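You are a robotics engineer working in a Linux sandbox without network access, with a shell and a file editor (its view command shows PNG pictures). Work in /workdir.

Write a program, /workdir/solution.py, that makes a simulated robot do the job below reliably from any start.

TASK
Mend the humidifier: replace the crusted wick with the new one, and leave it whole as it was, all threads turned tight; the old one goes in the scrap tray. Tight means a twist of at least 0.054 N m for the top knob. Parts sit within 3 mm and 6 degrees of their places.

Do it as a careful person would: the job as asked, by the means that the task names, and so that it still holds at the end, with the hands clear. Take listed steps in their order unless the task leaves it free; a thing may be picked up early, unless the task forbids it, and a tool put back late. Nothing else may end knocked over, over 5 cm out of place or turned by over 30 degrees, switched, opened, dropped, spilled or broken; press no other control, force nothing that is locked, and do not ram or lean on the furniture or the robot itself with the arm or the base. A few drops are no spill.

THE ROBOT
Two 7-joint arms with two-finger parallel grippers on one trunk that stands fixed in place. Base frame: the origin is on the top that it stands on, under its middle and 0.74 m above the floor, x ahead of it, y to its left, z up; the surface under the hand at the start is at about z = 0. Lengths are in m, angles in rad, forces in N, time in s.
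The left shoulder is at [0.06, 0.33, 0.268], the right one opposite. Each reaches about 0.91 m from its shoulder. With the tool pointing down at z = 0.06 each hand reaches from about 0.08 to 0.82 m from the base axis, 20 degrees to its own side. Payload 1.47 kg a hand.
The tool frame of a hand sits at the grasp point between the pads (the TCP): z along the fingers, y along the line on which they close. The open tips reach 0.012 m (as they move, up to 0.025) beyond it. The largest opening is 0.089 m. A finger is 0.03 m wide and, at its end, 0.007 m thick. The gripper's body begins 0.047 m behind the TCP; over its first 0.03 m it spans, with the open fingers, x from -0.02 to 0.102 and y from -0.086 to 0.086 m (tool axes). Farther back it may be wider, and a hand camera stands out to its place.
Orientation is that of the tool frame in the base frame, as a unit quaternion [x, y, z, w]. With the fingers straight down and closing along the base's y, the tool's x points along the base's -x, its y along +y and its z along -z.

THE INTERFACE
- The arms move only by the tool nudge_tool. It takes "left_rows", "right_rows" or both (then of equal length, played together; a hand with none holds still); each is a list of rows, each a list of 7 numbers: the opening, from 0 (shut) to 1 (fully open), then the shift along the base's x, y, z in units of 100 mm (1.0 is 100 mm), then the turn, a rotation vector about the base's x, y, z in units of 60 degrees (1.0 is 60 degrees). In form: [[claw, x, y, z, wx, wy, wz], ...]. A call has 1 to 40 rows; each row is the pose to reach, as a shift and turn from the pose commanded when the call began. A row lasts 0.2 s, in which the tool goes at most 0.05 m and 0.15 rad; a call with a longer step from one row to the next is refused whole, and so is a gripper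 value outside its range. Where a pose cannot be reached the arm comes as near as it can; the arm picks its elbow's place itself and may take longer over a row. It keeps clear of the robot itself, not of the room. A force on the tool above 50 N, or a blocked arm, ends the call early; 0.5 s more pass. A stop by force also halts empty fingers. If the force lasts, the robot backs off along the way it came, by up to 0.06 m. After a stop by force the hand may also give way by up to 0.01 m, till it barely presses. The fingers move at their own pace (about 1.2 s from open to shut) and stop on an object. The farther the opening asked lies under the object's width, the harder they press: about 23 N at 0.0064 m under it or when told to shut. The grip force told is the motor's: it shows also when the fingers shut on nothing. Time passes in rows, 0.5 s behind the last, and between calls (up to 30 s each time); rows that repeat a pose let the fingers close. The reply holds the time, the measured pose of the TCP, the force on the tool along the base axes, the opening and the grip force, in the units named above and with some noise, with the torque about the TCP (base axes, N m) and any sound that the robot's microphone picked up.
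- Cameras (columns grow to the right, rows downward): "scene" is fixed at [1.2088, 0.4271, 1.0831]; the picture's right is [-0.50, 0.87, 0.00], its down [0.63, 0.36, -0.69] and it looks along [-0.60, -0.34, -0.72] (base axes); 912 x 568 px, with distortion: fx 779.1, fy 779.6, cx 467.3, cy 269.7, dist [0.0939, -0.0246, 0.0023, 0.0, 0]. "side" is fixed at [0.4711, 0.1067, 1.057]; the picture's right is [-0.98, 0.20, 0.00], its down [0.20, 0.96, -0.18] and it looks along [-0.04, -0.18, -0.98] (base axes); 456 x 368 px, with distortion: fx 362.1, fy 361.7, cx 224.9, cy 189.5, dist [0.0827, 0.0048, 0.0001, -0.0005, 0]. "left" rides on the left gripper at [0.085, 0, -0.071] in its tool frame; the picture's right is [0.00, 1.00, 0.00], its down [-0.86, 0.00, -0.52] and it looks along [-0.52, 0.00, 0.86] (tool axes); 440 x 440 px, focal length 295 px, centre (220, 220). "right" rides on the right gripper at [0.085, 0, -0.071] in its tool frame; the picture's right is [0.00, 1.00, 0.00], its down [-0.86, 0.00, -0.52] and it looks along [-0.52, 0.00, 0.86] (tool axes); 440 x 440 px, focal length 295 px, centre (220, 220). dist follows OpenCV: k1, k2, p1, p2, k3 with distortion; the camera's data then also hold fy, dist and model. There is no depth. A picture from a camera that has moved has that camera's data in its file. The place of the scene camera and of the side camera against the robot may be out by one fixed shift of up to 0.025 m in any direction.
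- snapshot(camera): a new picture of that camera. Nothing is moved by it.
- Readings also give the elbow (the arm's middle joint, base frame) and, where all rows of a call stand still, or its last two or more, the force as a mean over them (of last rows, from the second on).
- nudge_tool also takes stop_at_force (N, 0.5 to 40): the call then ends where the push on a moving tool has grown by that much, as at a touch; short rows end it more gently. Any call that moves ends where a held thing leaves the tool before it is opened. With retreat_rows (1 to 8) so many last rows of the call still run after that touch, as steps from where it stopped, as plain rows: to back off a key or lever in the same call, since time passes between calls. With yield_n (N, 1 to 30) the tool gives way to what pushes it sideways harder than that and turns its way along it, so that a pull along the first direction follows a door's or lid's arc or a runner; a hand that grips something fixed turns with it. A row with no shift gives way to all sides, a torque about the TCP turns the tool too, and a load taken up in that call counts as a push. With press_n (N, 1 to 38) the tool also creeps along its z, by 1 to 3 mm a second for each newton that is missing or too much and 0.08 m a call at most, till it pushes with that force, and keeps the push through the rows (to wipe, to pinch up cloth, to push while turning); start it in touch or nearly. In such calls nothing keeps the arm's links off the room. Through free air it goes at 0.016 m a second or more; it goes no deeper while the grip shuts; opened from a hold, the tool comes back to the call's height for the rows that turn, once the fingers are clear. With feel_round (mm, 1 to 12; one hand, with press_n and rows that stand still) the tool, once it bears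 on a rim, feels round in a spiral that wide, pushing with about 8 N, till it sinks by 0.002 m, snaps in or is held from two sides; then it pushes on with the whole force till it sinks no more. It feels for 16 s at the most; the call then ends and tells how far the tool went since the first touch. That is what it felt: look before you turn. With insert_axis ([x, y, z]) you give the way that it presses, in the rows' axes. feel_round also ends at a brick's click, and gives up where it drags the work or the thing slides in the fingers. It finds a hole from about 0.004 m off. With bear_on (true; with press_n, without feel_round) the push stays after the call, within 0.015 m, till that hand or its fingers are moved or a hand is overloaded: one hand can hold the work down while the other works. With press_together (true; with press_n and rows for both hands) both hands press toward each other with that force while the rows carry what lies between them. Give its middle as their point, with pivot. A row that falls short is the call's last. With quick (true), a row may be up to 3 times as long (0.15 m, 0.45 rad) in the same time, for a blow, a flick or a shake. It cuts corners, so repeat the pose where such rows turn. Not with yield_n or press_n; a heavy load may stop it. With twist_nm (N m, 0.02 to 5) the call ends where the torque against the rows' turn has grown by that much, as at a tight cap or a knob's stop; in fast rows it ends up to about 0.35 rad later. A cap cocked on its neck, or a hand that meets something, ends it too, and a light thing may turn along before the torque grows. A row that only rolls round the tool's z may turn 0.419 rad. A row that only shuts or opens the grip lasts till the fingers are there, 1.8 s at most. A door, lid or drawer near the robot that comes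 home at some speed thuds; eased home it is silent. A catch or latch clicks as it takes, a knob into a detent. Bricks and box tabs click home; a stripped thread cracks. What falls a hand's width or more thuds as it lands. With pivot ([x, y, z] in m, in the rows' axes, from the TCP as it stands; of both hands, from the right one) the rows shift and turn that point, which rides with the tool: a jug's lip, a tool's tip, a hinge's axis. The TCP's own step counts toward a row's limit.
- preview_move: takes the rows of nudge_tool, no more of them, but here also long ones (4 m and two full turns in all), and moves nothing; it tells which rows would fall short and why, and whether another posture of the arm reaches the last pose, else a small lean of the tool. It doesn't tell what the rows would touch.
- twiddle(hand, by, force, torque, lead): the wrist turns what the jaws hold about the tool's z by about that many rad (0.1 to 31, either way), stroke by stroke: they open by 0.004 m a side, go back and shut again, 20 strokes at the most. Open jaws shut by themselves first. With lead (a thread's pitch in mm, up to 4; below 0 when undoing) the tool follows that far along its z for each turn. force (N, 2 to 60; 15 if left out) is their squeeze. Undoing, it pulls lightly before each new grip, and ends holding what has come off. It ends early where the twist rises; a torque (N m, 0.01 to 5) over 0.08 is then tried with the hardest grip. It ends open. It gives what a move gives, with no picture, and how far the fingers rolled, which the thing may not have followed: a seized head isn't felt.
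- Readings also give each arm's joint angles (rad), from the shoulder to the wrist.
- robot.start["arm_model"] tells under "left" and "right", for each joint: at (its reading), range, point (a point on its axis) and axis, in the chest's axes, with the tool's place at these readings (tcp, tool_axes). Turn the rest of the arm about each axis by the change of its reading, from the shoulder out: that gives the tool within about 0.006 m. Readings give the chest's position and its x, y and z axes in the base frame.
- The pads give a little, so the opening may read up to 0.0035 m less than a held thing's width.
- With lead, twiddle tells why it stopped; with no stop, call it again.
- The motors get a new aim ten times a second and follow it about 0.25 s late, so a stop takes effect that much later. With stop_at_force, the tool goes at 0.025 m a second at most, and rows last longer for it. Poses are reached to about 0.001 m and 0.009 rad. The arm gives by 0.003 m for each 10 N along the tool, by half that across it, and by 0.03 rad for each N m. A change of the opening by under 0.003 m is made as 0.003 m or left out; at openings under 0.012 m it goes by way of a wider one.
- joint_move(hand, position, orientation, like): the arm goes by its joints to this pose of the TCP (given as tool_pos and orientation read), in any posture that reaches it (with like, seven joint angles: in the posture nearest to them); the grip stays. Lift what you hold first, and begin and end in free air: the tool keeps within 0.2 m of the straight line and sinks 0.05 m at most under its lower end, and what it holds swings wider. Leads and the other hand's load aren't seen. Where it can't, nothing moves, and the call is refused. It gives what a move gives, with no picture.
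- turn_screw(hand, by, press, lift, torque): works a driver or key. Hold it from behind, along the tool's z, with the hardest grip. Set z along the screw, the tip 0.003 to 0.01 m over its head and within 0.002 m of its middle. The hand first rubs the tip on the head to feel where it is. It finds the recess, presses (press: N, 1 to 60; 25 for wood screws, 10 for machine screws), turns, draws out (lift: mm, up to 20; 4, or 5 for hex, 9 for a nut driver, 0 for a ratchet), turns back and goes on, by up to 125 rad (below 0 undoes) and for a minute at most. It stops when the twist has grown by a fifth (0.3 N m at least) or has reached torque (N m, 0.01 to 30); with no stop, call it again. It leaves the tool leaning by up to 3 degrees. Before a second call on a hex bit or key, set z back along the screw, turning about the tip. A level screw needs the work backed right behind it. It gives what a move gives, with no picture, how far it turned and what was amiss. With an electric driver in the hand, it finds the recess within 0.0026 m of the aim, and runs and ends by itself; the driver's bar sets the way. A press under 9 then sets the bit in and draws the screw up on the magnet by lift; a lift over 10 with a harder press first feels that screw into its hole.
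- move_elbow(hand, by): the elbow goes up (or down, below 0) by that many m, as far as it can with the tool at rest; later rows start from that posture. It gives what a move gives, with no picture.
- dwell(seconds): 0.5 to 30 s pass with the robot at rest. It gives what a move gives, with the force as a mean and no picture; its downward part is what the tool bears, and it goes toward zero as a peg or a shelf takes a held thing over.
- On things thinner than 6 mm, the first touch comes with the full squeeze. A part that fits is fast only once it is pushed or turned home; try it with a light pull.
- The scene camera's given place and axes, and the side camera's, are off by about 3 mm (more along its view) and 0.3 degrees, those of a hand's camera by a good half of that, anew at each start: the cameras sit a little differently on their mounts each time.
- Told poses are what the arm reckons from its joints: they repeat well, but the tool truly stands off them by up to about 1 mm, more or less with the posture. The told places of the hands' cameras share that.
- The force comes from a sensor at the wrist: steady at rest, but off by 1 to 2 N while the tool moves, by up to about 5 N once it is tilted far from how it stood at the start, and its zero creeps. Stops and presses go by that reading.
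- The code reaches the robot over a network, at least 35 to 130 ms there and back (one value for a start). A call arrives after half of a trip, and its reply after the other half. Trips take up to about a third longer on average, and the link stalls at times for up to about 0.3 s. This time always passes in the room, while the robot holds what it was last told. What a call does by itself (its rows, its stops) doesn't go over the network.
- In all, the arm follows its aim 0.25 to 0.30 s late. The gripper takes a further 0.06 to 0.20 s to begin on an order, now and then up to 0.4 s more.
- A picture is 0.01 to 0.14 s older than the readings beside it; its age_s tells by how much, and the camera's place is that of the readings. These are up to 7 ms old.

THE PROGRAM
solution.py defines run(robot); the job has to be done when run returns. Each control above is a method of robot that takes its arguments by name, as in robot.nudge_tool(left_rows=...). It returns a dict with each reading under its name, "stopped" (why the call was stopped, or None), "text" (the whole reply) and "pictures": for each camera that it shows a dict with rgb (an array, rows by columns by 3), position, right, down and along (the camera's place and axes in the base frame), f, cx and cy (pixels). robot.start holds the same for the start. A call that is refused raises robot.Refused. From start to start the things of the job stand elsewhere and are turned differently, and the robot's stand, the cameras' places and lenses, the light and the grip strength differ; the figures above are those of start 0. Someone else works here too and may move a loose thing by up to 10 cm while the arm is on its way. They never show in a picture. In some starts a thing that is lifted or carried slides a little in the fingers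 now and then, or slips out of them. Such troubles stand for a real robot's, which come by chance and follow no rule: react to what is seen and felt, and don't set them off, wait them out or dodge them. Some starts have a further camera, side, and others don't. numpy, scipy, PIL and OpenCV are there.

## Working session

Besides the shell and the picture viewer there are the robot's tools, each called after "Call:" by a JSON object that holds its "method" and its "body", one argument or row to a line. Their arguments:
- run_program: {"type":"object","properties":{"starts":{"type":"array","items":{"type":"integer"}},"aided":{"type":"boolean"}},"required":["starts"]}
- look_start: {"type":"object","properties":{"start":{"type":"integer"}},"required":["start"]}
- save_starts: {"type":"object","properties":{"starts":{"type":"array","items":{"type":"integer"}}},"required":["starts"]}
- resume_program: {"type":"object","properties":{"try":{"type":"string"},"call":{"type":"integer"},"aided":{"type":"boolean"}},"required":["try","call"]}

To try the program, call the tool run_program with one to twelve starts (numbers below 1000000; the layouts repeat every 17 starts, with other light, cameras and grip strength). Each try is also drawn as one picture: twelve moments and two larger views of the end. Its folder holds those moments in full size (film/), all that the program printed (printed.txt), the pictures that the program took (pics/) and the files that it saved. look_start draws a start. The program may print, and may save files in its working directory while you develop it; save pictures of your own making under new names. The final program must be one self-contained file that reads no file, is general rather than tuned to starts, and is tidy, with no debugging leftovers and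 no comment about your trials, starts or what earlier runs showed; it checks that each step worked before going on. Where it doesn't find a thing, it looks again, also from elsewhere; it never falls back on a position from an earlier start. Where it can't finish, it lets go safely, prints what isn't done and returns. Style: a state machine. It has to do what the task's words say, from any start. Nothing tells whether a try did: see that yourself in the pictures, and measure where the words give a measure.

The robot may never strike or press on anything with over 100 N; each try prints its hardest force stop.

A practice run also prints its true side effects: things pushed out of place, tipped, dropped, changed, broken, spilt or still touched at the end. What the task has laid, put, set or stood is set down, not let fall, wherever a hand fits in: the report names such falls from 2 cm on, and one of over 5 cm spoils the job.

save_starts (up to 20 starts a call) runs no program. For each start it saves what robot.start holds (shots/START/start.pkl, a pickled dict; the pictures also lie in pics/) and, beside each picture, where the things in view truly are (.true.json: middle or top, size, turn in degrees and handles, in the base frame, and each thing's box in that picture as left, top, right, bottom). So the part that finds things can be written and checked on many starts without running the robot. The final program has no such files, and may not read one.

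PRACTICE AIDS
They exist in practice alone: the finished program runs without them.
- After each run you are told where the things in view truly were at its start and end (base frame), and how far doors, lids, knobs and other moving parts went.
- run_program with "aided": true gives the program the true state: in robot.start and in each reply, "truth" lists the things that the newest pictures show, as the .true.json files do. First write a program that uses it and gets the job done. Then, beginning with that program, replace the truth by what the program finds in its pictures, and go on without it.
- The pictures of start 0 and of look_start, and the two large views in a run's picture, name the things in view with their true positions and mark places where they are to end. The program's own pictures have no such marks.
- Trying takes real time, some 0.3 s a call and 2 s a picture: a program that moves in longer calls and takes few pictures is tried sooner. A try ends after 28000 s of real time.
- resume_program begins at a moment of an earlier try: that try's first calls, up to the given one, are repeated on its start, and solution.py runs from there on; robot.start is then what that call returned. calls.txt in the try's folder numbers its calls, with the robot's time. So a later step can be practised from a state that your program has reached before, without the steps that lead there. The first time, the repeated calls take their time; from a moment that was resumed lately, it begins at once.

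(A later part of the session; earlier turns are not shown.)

View /workdir/tmp/a.png

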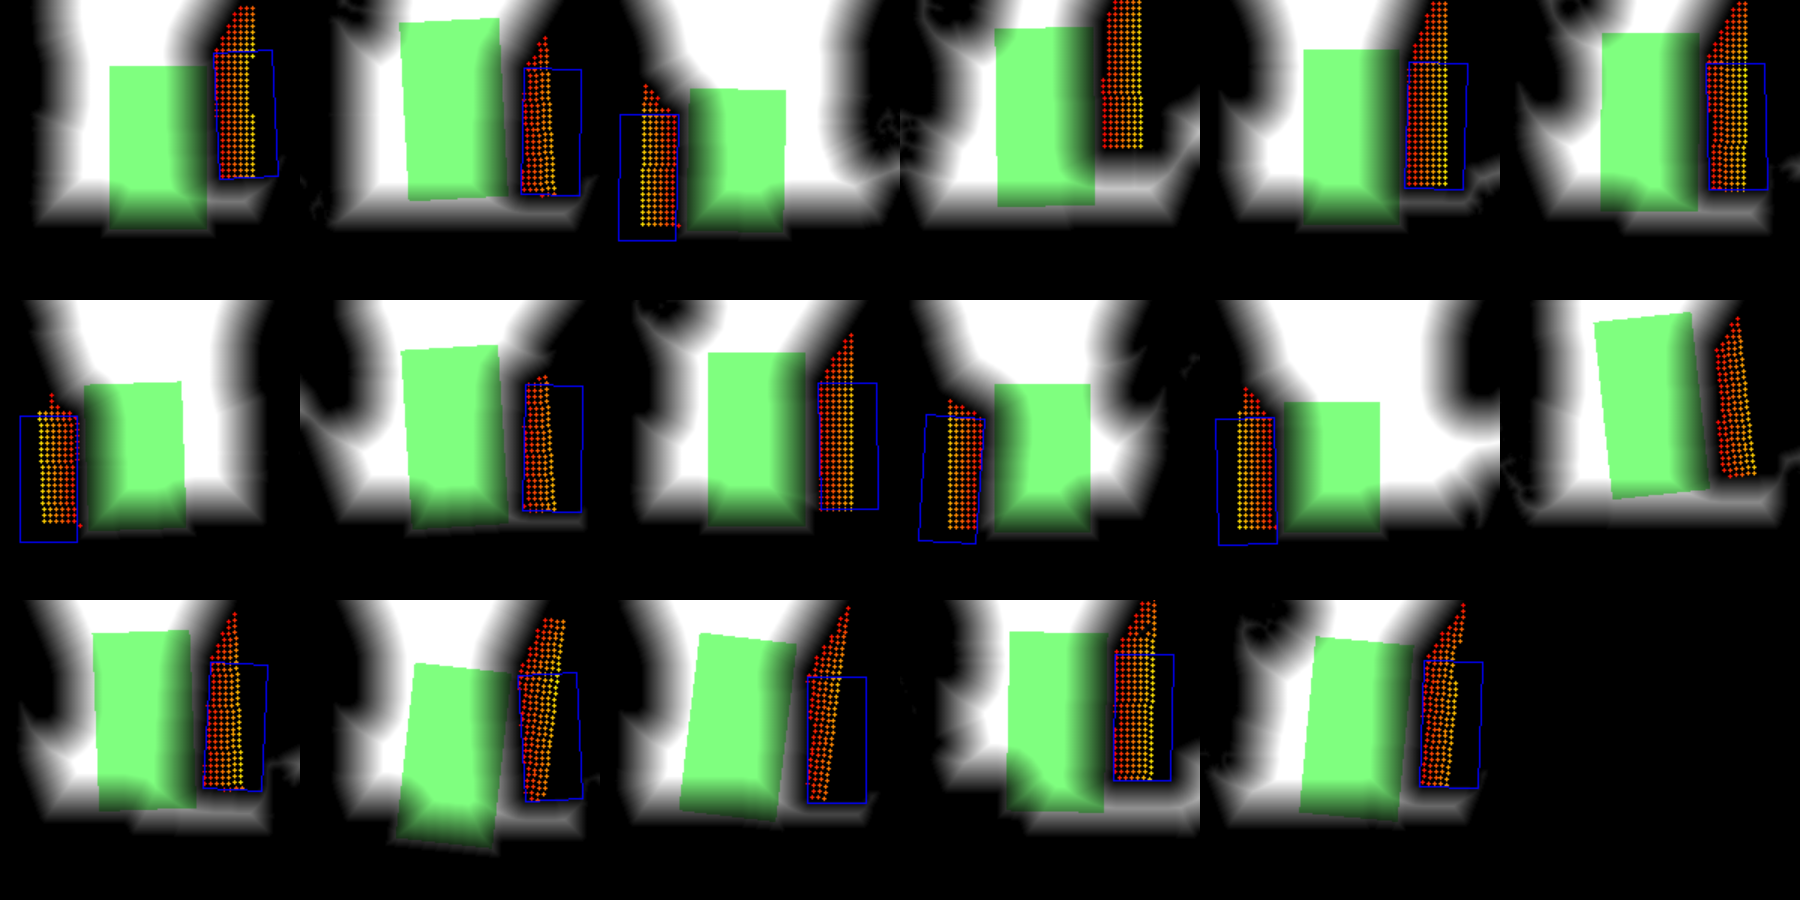

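```bash
cd /workdir; ls -la . src exp; cat build.sh
```

```text
.:
total 52
drwxr-xr-x  9 agent agent 4096 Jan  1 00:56 .
drwxr-xr-x 22 root  root  4096 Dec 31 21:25 ..
-rwxr-xr-x  1 agent agent  165 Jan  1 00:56 build.sh
drwxr-xr-x  2 agent agent 4096 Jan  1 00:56 exp
drwxr-xr-x  2 agent agent 4096 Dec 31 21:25 pics
drwxr-xr-x 11 agent agent 4096 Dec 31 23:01 runs
drwxr-xr-x 19 agent agent 4096 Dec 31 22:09 shots
-rw-r--r--  1 agent agent 5124 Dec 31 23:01 solution.py
drwxr-xr-x  2 agent agent 4096 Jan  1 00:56 src
drwxr-xr-x  3 agent agent 4096 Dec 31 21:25 start0
drwxr-xr-x  2 agent agent 4096 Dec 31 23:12 tmp

exp:
total 116
drwxr-xr-x 2 agent agent  4096 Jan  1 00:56 .
drwxr-xr-x 9 agent agent  4096 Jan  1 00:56 ..
-rw-r--r-- 1 agent agent  1624 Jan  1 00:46 c1.py
-rw-r--r-- 1 agent agent  1583 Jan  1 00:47 c2.py
-rw-r--r-- 1 agent agent  1354 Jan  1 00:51 dev.py
-rw-r--r-- 1 agent agent  1275 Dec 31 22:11 e1.py
-rw-r--r-- 1 agent agent   547 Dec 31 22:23 e2.py
-rw-r--r-- 1 agent agent  1766 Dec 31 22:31 e3.py
-rw-r--r-- 1 agent agent  1716 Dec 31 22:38 e4.py
-rw-r--r-- 1 agent agent   764 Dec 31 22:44 e5.py
-rw-r--r-- 1 agent agent   966 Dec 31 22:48 e6.py
-rw-r--r-- 1 agent agent   935 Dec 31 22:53 e7.py
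-rw-r--r-- 1 agent agent   395 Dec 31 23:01 e8.py
-rw-r--r-- 1 agent agent  4729 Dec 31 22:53 lib.py
-rw-r--r-- 1 agent agent   932 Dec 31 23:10 m1.py
-rw-r--r-- 1 agent agent   455 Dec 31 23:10 m2.py
-rw-r--r-- 1 agent agent  6129 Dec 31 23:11 m3.py
-rw-r--r-- 1 agent agent   753 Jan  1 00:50 m4.py
-rw-r--r-- 1 agent agent  2544 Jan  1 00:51 m5.py
-rw-r--r-- 1 agent agent   676 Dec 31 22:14 mont.py
-rw-r--r-- 1 agent agent   628 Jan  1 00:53 t_peaks.py
-rw-r--r-- 1 agent agent  2485 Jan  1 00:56 t_plan.py
-rw-r--r-- 1 agent agent  1893 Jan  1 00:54 t_survey.py
-rw-r--r-- 1 agent agent   923 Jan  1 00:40 tab.py
-rw-r--r-- 1 agent agent 10930 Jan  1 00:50 vision_old.py

src:
total 60
drwxr-xr-x 2 agent agent  4096 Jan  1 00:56 .
drwxr-xr-x 9 agent agent  4096 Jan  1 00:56 ..
-rw-r--r-- 1 agent agent  8974 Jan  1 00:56 hand.py
-rw-r--r-- 1 agent agent 12128 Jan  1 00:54 parts.py
-rw-r--r-- 1 agent agent  7411 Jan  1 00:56 plan.py
-rw-r--r-- 1 agent agent 17165 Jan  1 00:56 vision.py
#!/bin/bash
cd /workdir
cat src/vision.py src/parts.py src/hand.py src/plan.py src/job.py > solution.py
if [ "$1" = dev ]; then cat exp/devlog.py >> solution.py; fi
```

```bash
cd /workdir; cat src/vision.py
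```

```text
"""Replaces the crusted wick of a humidifier.

One arm, the one away from the leaflet, unscrews the knob, lifts the parts off the rod one by one and parks
them, sets the old wick in the scrap tray, threads the new wick and the parts back on, and tightens the knob.
Things are found by fitting their outlines to the hand camera's pictures, before every grasp and insertion.
"""
from dataclasses import dataclass
from functools import lru_cache

import cv2
import numpy as np
from scipy.spatial.transform import Rotation

UP = np.array([0.0, 0.0, 1.0])
EYE = np.eye(3)


class Stuck(Exception):
    """The job can't go on."""


class Slipped(Exception):
    """The part is no longer in the hand."""


class Moved(Exception):
    """Something isn't where the plan had it, so the step is to be planned again."""


# ---------------------------------------------------------------- geometry

def turn(vector):
    return Rotation.from_rotvec(vector).as_matrix()


def rotvec(matrix):
    return Rotation.from_matrix(matrix).as_rotvec()


def unit(v):
    return v / (np.linalg.norm(v, axis=-1, keepdims=True) + 1e-12)


def wrap(angle, period=2 * np.pi):
    return (angle + period / 2) % period - period / 2


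def heading(angle):
    return np.stack([np.cos(angle), np.sin(angle), np.zeros_like(angle)], -1)


def apart(a, b):
    """The level distance between points."""
    return np.linalg.norm((a - b)[..., :2], axis=-1)


def lattice(xs, ys, z=0.0):
    x, y = np.meshgrid(xs, ys, indexing="ij")
    return np.stack([x, y, np.full_like(x, z)], -1)


class Pose:
    """A place and its axes; for a part, the middle of its foot with z along its hole."""

    def __init__(self, position, axes=EYE):
        self.position, self.axes = np.array(position, float), axes

    def to_world(self, points):
        return points @ self.axes.T + self.position

    def to_local(self, points):
        return (points - self.position) @ self.axes

    def shifted(self, shift):
        return Pose(self.position + shift, self.axes)

    def at_height(self, z):
        return Pose([*self.position[:2], z], self.axes)

    def turned(self, vector, about):
        rotation = turn(vector)
        return Pose(about + rotation @ (self.position - about), rotation @ self.axes)

    def then(self, other):
        return Pose(self.to_world(other.position), self.axes @ other.axes)

    def inverse(self):
        return Pose(-self.position @ self.axes, self.axes.T)

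    @property
    def lean(self):
        return np.arccos(np.clip(self.axes[2, 2], -1, 1))


# ---------------------------------------------------------------- pictures

class View:
    """A picture, the pose of its camera (x right, y down, z along) and the pixels that are to be ignored."""

    def __init__(self, picture, camera=None, hidden=None, mat_tone=None):
        if camera is None:
            axes = np.column_stack([picture["right"], picture["down"], picture["along"]])
            camera = Pose(picture["position"], Rotation.from_matrix(axes).as_matrix())
        self.camera, self.mat_tone = camera, mat_tone
        self.smooth = cv2.GaussianBlur(picture["rgb"].astype(np.float32), (0, 0), 0.7)
        self.height, self.width = self.smooth.shape[:2]
        self.hidden = np.zeros((self.height, self.width), bool) if hidden is None else hidden
        self.focal = np.array([picture["f"], picture.get("fy", picture["f"])], float)
        self.centre = np.array([picture["cx"], picture["cy"]], float) - 0.5
        self.dist = np.array(picture.get("dist", np.zeros(5)), float)
        level = cv2.GaussianBlur(np.sqrt(self.smooth + 10), (0, 0), 0.8)
        dx, dy = cv2.Sobel(level, -1, 1, 0, ksize=1), cv2.Sobel(level, -1, 0, 1, ksize=1)
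        self.slopes = np.dstack([(dx * dx).sum(2), (dx * dy).sum(2), (dy * dy).sum(2)])

    def project(self, points):
        local = self.camera.to_local(points)
        xy = local[..., :2] / np.maximum(local[..., 2:], 1e-5)
        if self.dist.any():
            k1, k2, p1, p2, k3 = self.dist
            x, y = xy[..., 0], xy[..., 1]
            r2 = np.minimum(x * x + y * y, 1.5)
            gain = 1 + r2 * (k1 + r2 * (k2 + r2 * k3))
            xy = np.stack([x * gain + 2 * p1 * x * y + p2 * (r2 + 2 * x * x),
                           y * gain + 2 * p2 * x * y + p1 * (r2 + 2 * y * y)], -1)
        return np.clip(xy * self.focal + self.centre, -9000, 9000)

    def shows(self, pixels):
        col, row = np.rint(pixels[..., 0]).astype(int), np.rint(pixels[..., 1]).astype(int)
        inside = (col >= 3) & (col < self.width - 3) & (row >= 3) & (row < self.height - 3)
        return inside & ~self.hidden[np.clip(row, 0, self.height - 1), np.clip(col, 0, self.width - 1)]

    def hide(self, points):
        """Ignores the pixels that the hull of these points covers."""
        mask = np.zeros(self.hidden.shape, np.uint8)
        cv2.fillConvexPoly(mask, cv2.convexHull(np.rint(self.project(points)).astype(np.int32)), 1)
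        self.hidden = self.hidden | (cv2.dilate(mask, np.ones((7, 7), np.uint8)) > 0)

    @staticmethod
    def sample(image, pixels):
        flat = pixels.reshape(-1, 2).astype(np.float32)
        count = len(flat)
        flat = np.pad(flat, ((0, 1024 - count % 1024), (0, 0))).reshape(-1, 1024, 2)
        values = cv2.remap(image, flat, None, cv2.INTER_LINEAR, borderMode=cv2.BORDER_REPLICATE)
        return values.reshape((-1,) + image.shape[2:])[:count].reshape(pixels.shape[:-1] + image.shape[2:])

    def tones(self, pixels):
        """Redness, blueness and brightness as logarithms, so that light and colour cast only add to them."""
        red, green, blue = np.moveaxis(np.log(self.sample(self.smooth, pixels) + 6), -1, 0)
        return np.stack([red - green, blue - green, (red + green + blue) / 3], -1)

    def likeness(self, points, colour):
        """How like the colour (0 to 1) the picture is at each point, and whether the point shows."""
        pixels = self.project(points)
        middle, spread = colour
        off = (self.tones(pixels) - self.mat_tone - middle) / spread
        shown = self.shows(pixels)
        return np.exp(-0.5 * (off ** 2).sum(-1)) * shown, shown

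    def normals(self, points, tangents):
        pixels = self.project(points)
        along = unit(self.project(points + 1e-4 * tangents) - pixels)
        return pixels, np.column_stack([-along[:, 1], along[:, 0]])

    def edge_match(self, pixels, normals):
        """How well each set of pixels (last axes: point, xy) lies on edges with these normals."""
        (nx, ny), slopes = normals.T, self.sample(self.slopes, pixels)
        across = slopes[..., 0] * nx * nx + 2 * slopes[..., 1] * nx * ny + slopes[..., 2] * ny * ny
        along = slopes[..., 0] + slopes[..., 2] - across
        strength = np.sqrt(np.maximum(across - 6 * along, 0)) * self.shows(pixels)
        return (strength / (strength + 0.6)).mean(-1)

    def best_shift(self, pixels, normals, reach):
        """The shift (px) that lays an outline best on the edges, and how well it does."""
        steps = np.arange(-reach, reach + 0.1, 1.5)
        shifts = lattice(steps, steps)[..., :2].reshape(-1, 2)
        every = len(pixels) // 200 + 1
        score = self.edge_match(pixels[::every] + shifts[:, None], normals[::every])
        score *= 1 - 0.1 * (shifts ** 2).sum(1) / reach ** 2
        return shifts[score.argmax()], score.max()

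    def edges_near(self, pixels, normals, reach):
        """The offset (px) along each normal to the likeliest colour edge, and that edge's strength."""
        steps = np.arange(-reach - 1.5, reach + 1.51, 0.5)
        across = np.column_stack([normals[:, 1], -normals[:, 0]])
        line = pixels[:, None] + steps[None, :, None] * normals[:, None]
        colour = sum(self.sample(self.smooth, line + k * across[:, None]) for k in (-1, 0, 1)) / 3
        level = np.sqrt(colour + 10)
        slope = np.linalg.norm(level[:, 2:] - level[:, :-2], axis=2)
        plain = np.linalg.norm(colour[:, 2:] - colour[:, :-2], axis=2)
        peak = (plain[:, 1:-1] >= plain[:, :-2]) & (plain[:, 1:-1] > plain[:, 2:])
        where = steps[2:-2]
        merit = np.sqrt(slope[:, 1:-1]) * peak * np.exp(-0.5 * (where / (0.8 * reach)) ** 2)
        best, rows = merit.argmax(1), np.arange(len(pixels))
        before, at, after = plain[rows, best], plain[rows, best + 1], plain[rows, best + 2]
        fine = 0.25 * (before - after) / np.minimum(before - 2 * at + after, -1e-6)
        return where[best] + np.clip(fine, -0.25, 0.25), slope[rows, best + 1] * peak[rows, best]


class Shape:
    """A solid of revolution about z, from closed anticlockwise (radius, height) profiles in mm.

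    Blockers hide edges and show none of their own; wires are further edges, as points and tangents in m.
    """

    CELL = 0.00025

    def __init__(self, profiles, blockers=(), wires=None):
        self.profiles = [np.array(p, float) / 1000 for p in profiles]
        self.blockers = [np.array(p, float) / 1000 for p in blockers]
        self.wires = wires
        self.radius, self.height = np.vstack(self.profiles + self.blockers).max(0)
        self.solid = self.raster(self.profiles)
        self.cover = self.raster(self.profiles + self.blockers)

    def raster(self, profiles):
        grid = np.zeros((int(self.height / self.CELL) + 3, int(self.radius / self.CELL) + 3), np.uint8)
        for profile in profiles:
            cv2.fillPoly(grid, [np.rint(profile / self.CELL).astype(np.int32)], 1)
        return cv2.erode(grid, np.ones((3, 3), np.uint8)) > 0

    def in_sight(self, points, eye, grid):
        rays = unit(eye - points)
        far = np.hypot(2 * self.radius, self.height)
        steps = np.concatenate([np.arange(0.0003, 0.012, 0.0006), np.arange(0.012, far, 0.0015)])
        march = points[:, None] + steps[None, :, None] * rays[:, None]
        col = np.rint(np.hypot(march[..., 0], march[..., 1]) / self.CELL).astype(int)
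        row = np.rint(march[..., 2] / self.CELL).astype(int)
        inside = (row >= 0) & (row < grid.shape[0]) & (col < grid.shape[1])
        return ~(inside & grid[np.clip(row, 0, grid.shape[0] - 1), np.minimum(col, grid.shape[1] - 1)]).any(1)

    def outline(self, eye, spacing):
        """Points and tangents of the rims and silhouettes that show from `eye`, in the shape's own frame."""
        off_axis, bearing = np.hypot(eye[0], eye[1]) + 1e-9, np.arctan2(eye[1], eye[0])
        points, tangents = [], []
        for profile in self.profiles:
            sides = np.roll(profile, -1, 0) - profile
            outward = unit(np.column_stack([sides[:, 1], -sides[:, 0]]))
            for i, (r, z) in enumerate(profile):
                if r > 0:
                    phi = np.linspace(0, 2 * np.pi, max(12, int(2 * np.pi * r / spacing)), endpoint=False)
                    lit = [n[0] * (off_axis * np.cos(phi) - r) + n[1] * (eye[2] - z) > 0
                           for n in (outward[i - 1], outward[i])]
                    sharp = outward[i - 1] @ outward[i] < 0.8
                    phi = phi[(lit[0] != lit[1]) | (lit[0] & sharp)] + bearing
                    points.append(r * heading(phi) + z * UP)
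                    tangents.append(heading(phi + np.pi / 2))
                n = outward[i]
                cosine = (r * n[0] - n[1] * (eye[2] - z)) / (n[0] * off_axis) if n[0] > 0.05 else 2
                if abs(cosine) < 1:
                    count = int(np.linalg.norm(sides[i]) / spacing)
                    rz = profile[i] + np.outer((np.arange(count) + 0.5) / max(count, 1), sides[i])
                    for phi in bearing + np.arccos(cosine) * np.array([-1, 1]):
                        points.append(np.outer(rz[:, 0], heading(phi)) + np.outer(rz[:, 1], UP))
                        tangents.append(np.tile(unit(sides[i, 0] * heading(phi) + sides[i, 1] * UP), (count, 1)))
        points, tangents = np.vstack(points), np.vstack(tangents)
        seen = self.in_sight(points, eye, self.cover)
        points, tangents = points[seen], tangents[seen]
        if self.wires is not None:
            every = max(1, int(spacing / 0.001))
            wire, along = self.wires[0][::every], self.wires[1][::every]
            seen = self.in_sight(wire, eye, self.solid)
            points, tangents = np.vstack([points, wire[seen]]), np.vstack([tangents, along[seen]])
        return points, tangents

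    def outline_in(self, view, pose):
        """The edges that the view shows, some 3 pixels apart, in the shape's own frame."""
        eye = pose.to_local(view.camera.position)
        points, tangents = self.outline(eye, 3 * np.linalg.norm(eye - UP * self.height / 2) / view.focal[0])
        shown = view.shows(view.project(pose.to_world(points)))
        return points[shown], tangents[shown]

    def filling(self, count):
        """Points spread through the solid."""
        rows, cols = np.nonzero(self.solid)
        weights = np.cumsum(cols + 1.0)
        pick = np.searchsorted(weights, (np.arange(count) + 0.5) / count * weights[-1])
        return self.CELL * (cols[pick, None] * heading(2.4 * np.arange(count)) + rows[pick, None] * UP)

    def hull(self):
        corners = np.vstack(self.profiles + self.blockers)
        ring = heading(np.linspace(0, 2 * np.pi, 24, endpoint=False))
        return (corners[:, :1, None] * ring + corners[:, 1:, None] * UP).reshape(-1, 3)


def fit(scene, spread, slack=9):
    """Finds the values for which `scene(values)`, a list of (view, shape, pose), lies on the pictures' edges.

    The values start at zero, are expected within `spread`, and the outlines within `slack` pixels.
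    Returns the values and the share of the outlines that found an edge.
    """
    values, spread = np.zeros(len(spread)), np.array(spread)
    for reach in (4, 3, 2):
        marks = []
        for view, shape, pose in scene(values):
            points, tangents = shape.outline_in(view, pose)
            if len(points) < 12:
                return values, 0.0
            pixels, normals = view.normals(pose.to_world(points), tangents @ pose.axes.T)
            if slack:
                pixels = pixels + view.best_shift(pixels, normals, slack)[0]
            offset, strength = view.edges_near(pixels, normals, reach)
            marks.append((points, pixels + normals * offset[:, None], normals, strength))

        def misses(trial):
            return np.concatenate([((view.project(pose.to_world(points)) - edges) * normals).sum(1)
                                   for (view, _, pose), (points, edges, normals, _) in zip(scene(trial), marks)])

        strength = np.concatenate([mark[3] for mark in marks])
        trust = np.clip(strength, 0, 0.8) * (strength > 0.2)
        miss = misses(values)
        slopes = np.column_stack([(misses(values + 0.01 * step) - miss) / 0.01 for step in np.diag(spread)])
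        step = np.zeros(len(values))
        for scale in np.geomspace(40 if slack else reach, reach / 3, 7):
            weight = trust / (1 + ((miss + slopes @ step) / scale) ** 2) ** 2
            step = np.linalg.solve((slopes.T * weight) @ slopes + np.eye(len(values)),
                                   -(slopes.T * weight) @ miss - values / spread)
        values, slack = values + step * spread, 0
    return values, float(np.mean((np.abs(miss + slopes @ step) < 0.9) & (strength > 0.2)))


def fit_pose(view, shape, guess, shift, tilt=(0, 0, 0), axes=EYE, slack=9):
    """Refines a pose that may be off by `shift` (m) along and `tilt` (rad) about the given axes."""
    middle = guess.to_world(UP * shape.height / 2)

    def pose(values):
        return guess.turned(axes @ values[3:], middle).shifted(axes @ values[:3])

    values, share = fit(lambda values: [(view, shape, pose(values))], np.add([*shift, *tilt], 1e-7), slack)
    return pose(values), share


def colour_peaks(view, colour, inner, outer, places, allowed, count=4):
    """The places of a lattice where the `inner` points have the colour and the `outer` ones lack it."""
    like, shown = view.likeness(places[:, :, None] + inner, colour)
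    inside = like.sum(-1) / np.maximum(shown.sum(-1), 0.6 * len(inner))
    like, shown = view.likeness(places[:, :, None] + outer, colour)
    score = ((inside - like.sum(-1) / np.maximum(shown.sum(-1), 1)) * allowed).astype(np.float32)
    rows, cols = np.nonzero((score >= cv2.dilate(score, np.ones((7, 7), np.uint8))) & (score > 0.08))
    return places[rows, cols][np.argsort(-score[rows, cols])[:count]]


def slide_onto_edges(view, shape, guess, span):
    """The guess, shifted level by up to `span` (m) to where its outline lies best on the picture's edges."""
    points, tangents = shape.outline_in(view, guess)
    if len(points) < 12:
        return guess
    every = len(points) // 120 + 1
    points = guess.to_world(points[::every])
    _, normals = view.normals(points, tangents[::every] @ guess.axes.T)
    steps = np.arange(-span, span, max(2 * np.linalg.norm(guess.position - view.camera.position) / view.focal[0],
                                       span / 22))
    shifts = lattice(steps, steps).reshape(-1, 3)
    return guess.shifted(shifts[view.edge_match(view.project(points + shifts[:, None]), normals).argmax()])
```

```bash
cd /workdir; cat src/parts.py
```

```text
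# ---------------------------------------------------------------- the things

def colour(middle, spread):
    """A colour as View.tones gives it, relative to the board's green mat."""
    return np.array(middle), np.array(spread)


MAT = colour((0, 0, 0), (0.04, 0.035, 0.5))
WOOD = colour((0.29, -0.17, 0.3), (0.045, 0.06, 0.4))
RED = colour((0.95, -0.05, 0), (0.25, 0.12, 0.6))
TEAL = colour((-0.45, 0.11, -0.2), (0.19, 0.06, 0.6))
WHITE = colour((0.135, 0.035, 0.5), (0.045, 0.045, 0.45))
GREY = colour((0.1, 0.1, 0.1), (0.04, 0.035, 0.45))
BLACK = colour((0.14, 0.07, -0.6), (0.055, 0.055, 0.5))
YELLOW = colour((0.29, -0.75, -0.1), (0.09, 0.25, 0.6))
BLUE = colour((-0.12, 0.48, -0.25), (0.14, 0.17, 0.6))
BROWN = colour((0.29, -0.26, -0.7), (0.09, 0.13, 0.55))


@dataclass(frozen=True, eq=False)
class Part:
    name: str
    shape: Shape
    colour: tuple
    seat: float = 0.0       # its foot over the bowl's foot, when mounted
    width: float = 0.0      # where the fingers take it
    grip: float = 0.0       # the fingers' lowest corner over its foot
    tilts: tuple = ()       # the hand's leans (degrees) at which it clears the rod
    entry: float = 0.0      # where the rod enters it, over its foot


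def tube(hole, radius, height):
    return [(hole, 0), (radius, 0), (radius, height), (hole, height)]


def flanged(hole, radius, thickness, hub, height):
    return [(hole, 0), (radius, 0), (radius, thickness), (hub, thickness), (hub, height), (hole, height)]


def fan_blades():
    """The straight edges of the seven pitched blades, as points 1 mm apart and their tangents."""
    points, tangents = [], []
    pitched = turn([0.386, 0, 0])
    for start, end in (((17.5, -5.2), (34, -9.5)), ((17.5, 5.2), (34, 9.5)), ((38.5, -6), (38.5, 6))):
        line = np.linspace([*start, 0], [*end, 0], int(np.linalg.norm(np.subtract(end, start)))) @ pitched.T
        for k in range(7):
            spun = (line + 5.6 * UP) @ turn(UP * k * 2 * np.pi / 7).T / 1000
            points.append(spun)
            tangents.append(np.tile(unit(spun[-1] - spun[0]), (len(spun), 1)))
    return np.vstack(points), np.vstack(tangents)


ROD_TOP = 0.169
ROD = [(0, 30), (3.9, 30), (3.9, 168), (3, 169), (0, 169)]
BOWL = Part("bowl", Shape([[(0, 0), (60.7, 0), (62, 3), (62, 35.6), (57.8, 35.6), (57, 7.6), (0, 7.6)]]), TEAL)
OLD_WICK = Part("old wick", Shape([tube(9.8, 27, 59.5)]), BROWN, 0.008, 0.052, 0.038, (40,))
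NEW_WICK = Part("new wick", OLD_WICK.shape, WHITE, 0.008, 0.052, 0.038, (40,))
RETAINER = Part("retainer", Shape([flanged(4.3, 29.1, 2.1, 10.7, 14.4)]), BLUE, 0.068, 0.0213, 0.0035, (40,))
FAN = Part("fan", Shape([tube(4.2, 15.8, 23.3)], [tube(15, 39, 11)], fan_blades()), BLACK, 0.083, 0.0312, 0.012, (40,))
SPACER = Part("spacer", Shape([tube(4.4, 10, 15.1)]), YELLOW, 0.107, 0.02, 0.0035, (0, 12, 25))
HOUSING = Part("housing", Shape([[(0, 5.7), (62, 5.7), (61.9, 28), (60.2, 46), (57.5, 64), (54.4, 80), (50, 94.7),
                                  (41.8, 96.7), (41.8, 94.7), (0, 94.7)],
                                 [(4.3, 92), (14, 92), (14, 109.4), (4.3, 109.4)]]),
               WHITE, 0.030, 0.028, 0.099, (0, 12, 25), entry=0.094)
DEFLECTOR = Part("deflector", Shape([flanged(4, 40, 2.1, 11.8, 16)]), GREY, 0.140, 0.024, 0.005, (0, 12, 25))
KNOB = Part("knob", Shape([[(0, 0), (13.8, 0), (13.8, 12.4), (11, 16.5), (0, 16.5)]]), TEAL, 0.158, 0.0277, 0.0035, (0,))
MOUNTED = (RETAINER, FAN, SPACER, HOUSING, DEFLECTOR, KNOB)

BOARD_TOP = 0.009
TRAY_FLOOR, TRAY_RIM = 0.013, 0.031
TRAY_HALF = np.array([0.065, 0.055, 0.0])


def seated(part, lower=0.0):
    """The part's profiles and blockers (mm) at its seat, over a foot that lies `lower` (m) above the bowl's."""
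    lift = [0, part.seat - lower]
    return [[(p + lift) * 1000 for p in group] for group in (part.shape.profiles, part.shape.blockers)]


@lru_cache(maxsize=None)
def humidifier(stack):
    """The bowl and rod with these parts on; the loose-fitting inner parts only hide edges."""
    profiles, blockers = [ROD], []
    for part in (BOWL, *stack):
        solid, rest = seated(part)
        (profiles if part in (BOWL, HOUSING, DEFLECTOR, KNOB) else blockers).extend(solid)
        blockers.extend(rest)
    return Part("humidifier", Shape(profiles, blockers), WHITE if HOUSING in stack else TEAL)


@lru_cache(maxsize=None)
def colour_points(part):
    """Points that have the part's colour, and points just around it, in its own frame."""
    radius, height = part.shape.radius, part.shape.height
    inner = part.shape.filling(40)
    if part.name == "humidifier":
        inner = inner[(inner[:, 2] > 0.036) == (part.colour is WHITE)]
        height = inner[:, 2].max()
    ring = (radius + 0.008) * heading(np.linspace(0, 2 * np.pi, 12, endpoint=False))
    return inner, np.vstack([ring, ring + UP * height])


@dataclass
class Sighting:
    pose: Pose
    edges: float
    tint: float

    @property
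    def score(self):
        return self.edges * min(1.0, self.tint / 0.3)

    @property
    def sure(self):
        return self.edges > 0.5 and self.tint > 0.15


def best_spin(view, shape, guess, slack):
    """The guess, turned about its own axis so that the fan's blades lie best on the picture."""
    def merit(pose):
        points, tangents = shape.outline_in(view, pose)
        if len(points) < 12:
            return 0.0
        return view.best_shift(*view.normals(pose.to_world(points), tangents @ pose.axes.T), slack)[1]

    return max((guess.then(Pose(np.zeros(3), turn(UP * k * 0.09))) for k in range(-5, 5)), key=merit)


def sight(view, part, guess, shift=(0.006, 0.006, 0.0007), tilt=(0.003, 0.003, 0), axes=EYE, slack=9):
    """Fits the part near the guess; by default it stands upright on a surface of known height."""
    if part.shape.wires is not None:
        guess, tilt = best_spin(view, part.shape, guess, slack), (*tilt[:2], 0.1)
    pose, edges = fit_pose(view, part.shape, guess, shift, tilt, axes, slack)
    like, shown = view.likeness(pose.to_world(colour_points(part)[0]), part.colour)
    return Sighting(pose, edges, like.sum() / max(shown.sum(), 1) if shown.any() else edges)


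def search(view, part, guess, span, allowed):
    """The best sighting of the part, standing as in the guess within `span` (m) of it; None if there is none."""
    steps = np.arange(-span, span, max(0.005, part.shape.radius / 5))
    places = lattice(steps, steps) + guess.position
    inner, outer = (points @ guess.axes.T for points in colour_points(part))
    found = []
    for place in colour_peaks(view, part.colour, inner, outer, places, allowed(places)):
        near = slide_onto_edges(view, part.shape, Pose(place, guess.axes), 0.8 * part.shape.radius + 0.006)
        found.append(sight(view, part, near, (0.008, 0.008, 0.003), slack=6))
    found = [seen for seen in found if seen.sure and seen.edges > 0.65 and allowed(seen.pose.position)]
    return max(found, key=lambda seen: seen.score, default=None)


def search_all(views, *where):
    """Searches several views, and believes the sighting that most of them agree on."""
    found = [seen for seen in (search(view, *where) for view in views) if seen]
    return max(found, default=None, key=lambda seen: seen.score + sum(
        other.score for other in found if apart(other.pose.position, seen.pose.position) < 0.015))


def search_tray(views, around, span):
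    """The scrap tray's pose from its red, within `span` (m) of a point; None if the views don't show it."""
    steps = np.arange(-span, span, 0.004)
    cells = lattice(steps, steps) + [*around[:2], TRAY_RIM - 0.006]
    red, other = np.zeros(cells.shape[:2]), np.zeros(cells.shape[:2])
    for view in views:
        like, shown = view.likeness(cells, RED)
        red, other = red + (like > 0.1), other + (shown & (like <= 0.1))
    votes = np.sign(2 * red - other).astype(np.float32)
    stencil = lattice(*[np.arange(-24, 25) * 0.004] * 2)
    best, pose = 0.45, None
    for yaw in np.radians(np.arange(-90, 90, 10)):
        beyond = (np.abs(stencil @ turn(UP * yaw)) - TRAY_HALF)[..., :2].max(-1)
        kernel = ((beyond < 0) * 1.0 - 0.5 * ((beyond >= 0) & (beyond < 0.012))) / np.sum(beyond < 0)
        score = cv2.filter2D(votes, -1, kernel, borderType=cv2.BORDER_CONSTANT)
        i, j = np.unravel_index(score.argmax(), score.shape)
        if score[i, j] > best:
            best, pose = score[i, j], Pose([*cells[i, j, :2], TRAY_FLOOR], turn(UP * yaw))
    return pose


# ---------------------------------------------------------------- the bench

def mat_tone(view):
    """The mat's tone in this camera: the commonest greenish one in front of the robot."""
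    pixels = view.project(lattice(np.arange(0.25, 0.75, 0.005), np.arange(-0.18, 0.18, 0.005), BOARD_TOP))
    tones = view.tones(pixels[view.shows(pixels)])
    tries = lattice(np.arange(-0.24, 0.07, 0.01), np.arange(-0.26, 0.07, 0.01))[..., :2].reshape(-1, 2)
    near = np.linalg.norm(tones[::3, None, :2] - tries, axis=2) < 0.025
    return np.median(tones[::3][near[:, near.sum(0).argmax()]], 0)


class Bench:
    """The board, the bare table beside it and the leaflet that stands on its other side."""

    CELL = 0.005
    RIM = 0.008
    LEAFLET_TOP = 0.27
    LEAFLET_SLOPE = 2.0

    def __init__(self, views):
        self.cells = lattice(np.arange(0, 1, self.CELL), np.arange(-0.5, 0.5, self.CELL))
        mat, _ = self.marked(views, self.cells + UP * BOARD_TOP, MAT)
        count, labels, stats, _ = cv2.connectedComponentsWithStats(mat.astype(np.uint8))
        if count < 2:
            raise Stuck("the board is not to be seen")
        corners = self.cells[labels == 1 + stats[1:, cv2.CC_STAT_AREA].argmax()][:, :2]
        middle, sides, angle = cv2.minAreaRect(corners.astype(np.float32))
        yaw = wrap(np.radians(angle) + (np.pi / 2 if sides[1] > sides[0] else 0), np.pi)
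        self.board = Pose([*middle, BOARD_TOP], turn(UP * yaw))
        self.half = np.array([max(sides), min(sides)]) / 2 + self.RIM
        wood, _ = self.marked(views, self.cells, WOOD)
        table = (wood | (self.beyond_board(self.cells) < 0.03)).astype(np.uint8)
        self.to_edge = cv2.distanceTransform(table, cv2.DIST_L2, 5) * self.CELL
        strips = {side: self.strip(side, views) for side in (1, -1)}
        self.free_side = min(strips, key=lambda side: strips[side][1].mean())
        self.leaflet = self.posts(*strips[-self.free_side])

    @staticmethod
    def marked(views, points, tone):
        """Where any of the views shows the colour at a lattice of points, and where any shows them at all."""
        likes, shown = zip(*(view.likeness(points, tone) for view in views))
        found = cv2.medianBlur((np.max(likes, 0) > 0.12).astype(np.uint8), 5)
        return found > 0, np.any(shown, 0)

    def strip(self, side, views):
        """A lattice on the table beside a long edge of the board, and where something covers it."""
        along = np.arange(-self.half[0] - 0.1, self.half[0] + 0.2, self.CELL)
        out = side * (self.half[1] + np.arange(0.01, 0.17, self.CELL))
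        points = self.board.to_world(lattice(along, out, -BOARD_TOP))
        wood, shown = self.marked(views, points, WOOD)
        return points, shown & ~wood

    def posts(self, points, covered):
        """The leaning leaflet as upright cylinders (x, y, radius, top)."""
        top = np.minimum(self.LEAFLET_SLOPE * self.CELL * np.cumsum(covered, 1), self.LEAFLET_TOP)
        posts = np.dstack([points[..., :2], np.full(top.shape, 0.008), top])[::4, ::4]
        return posts[covered[::4, ::4]]

    def beyond_board(self, points):
        return (np.abs(self.board.to_local(points))[..., :2] - self.half).max(-1)

    def on_board(self, points):
        return self.beyond_board(points) < 0

    def open_at(self, points):
        """Whether a thing could lie there: anywhere but in the leaflet."""
        return self.free_side * self.board.to_local(points)[..., 1] > -self.half[1] - 0.03

    def surface(self, points):
        """The points, put down on the board or the table."""
        return points * [1, 1, 0] + UP * BOARD_TOP * self.on_board(points)[..., None]
```

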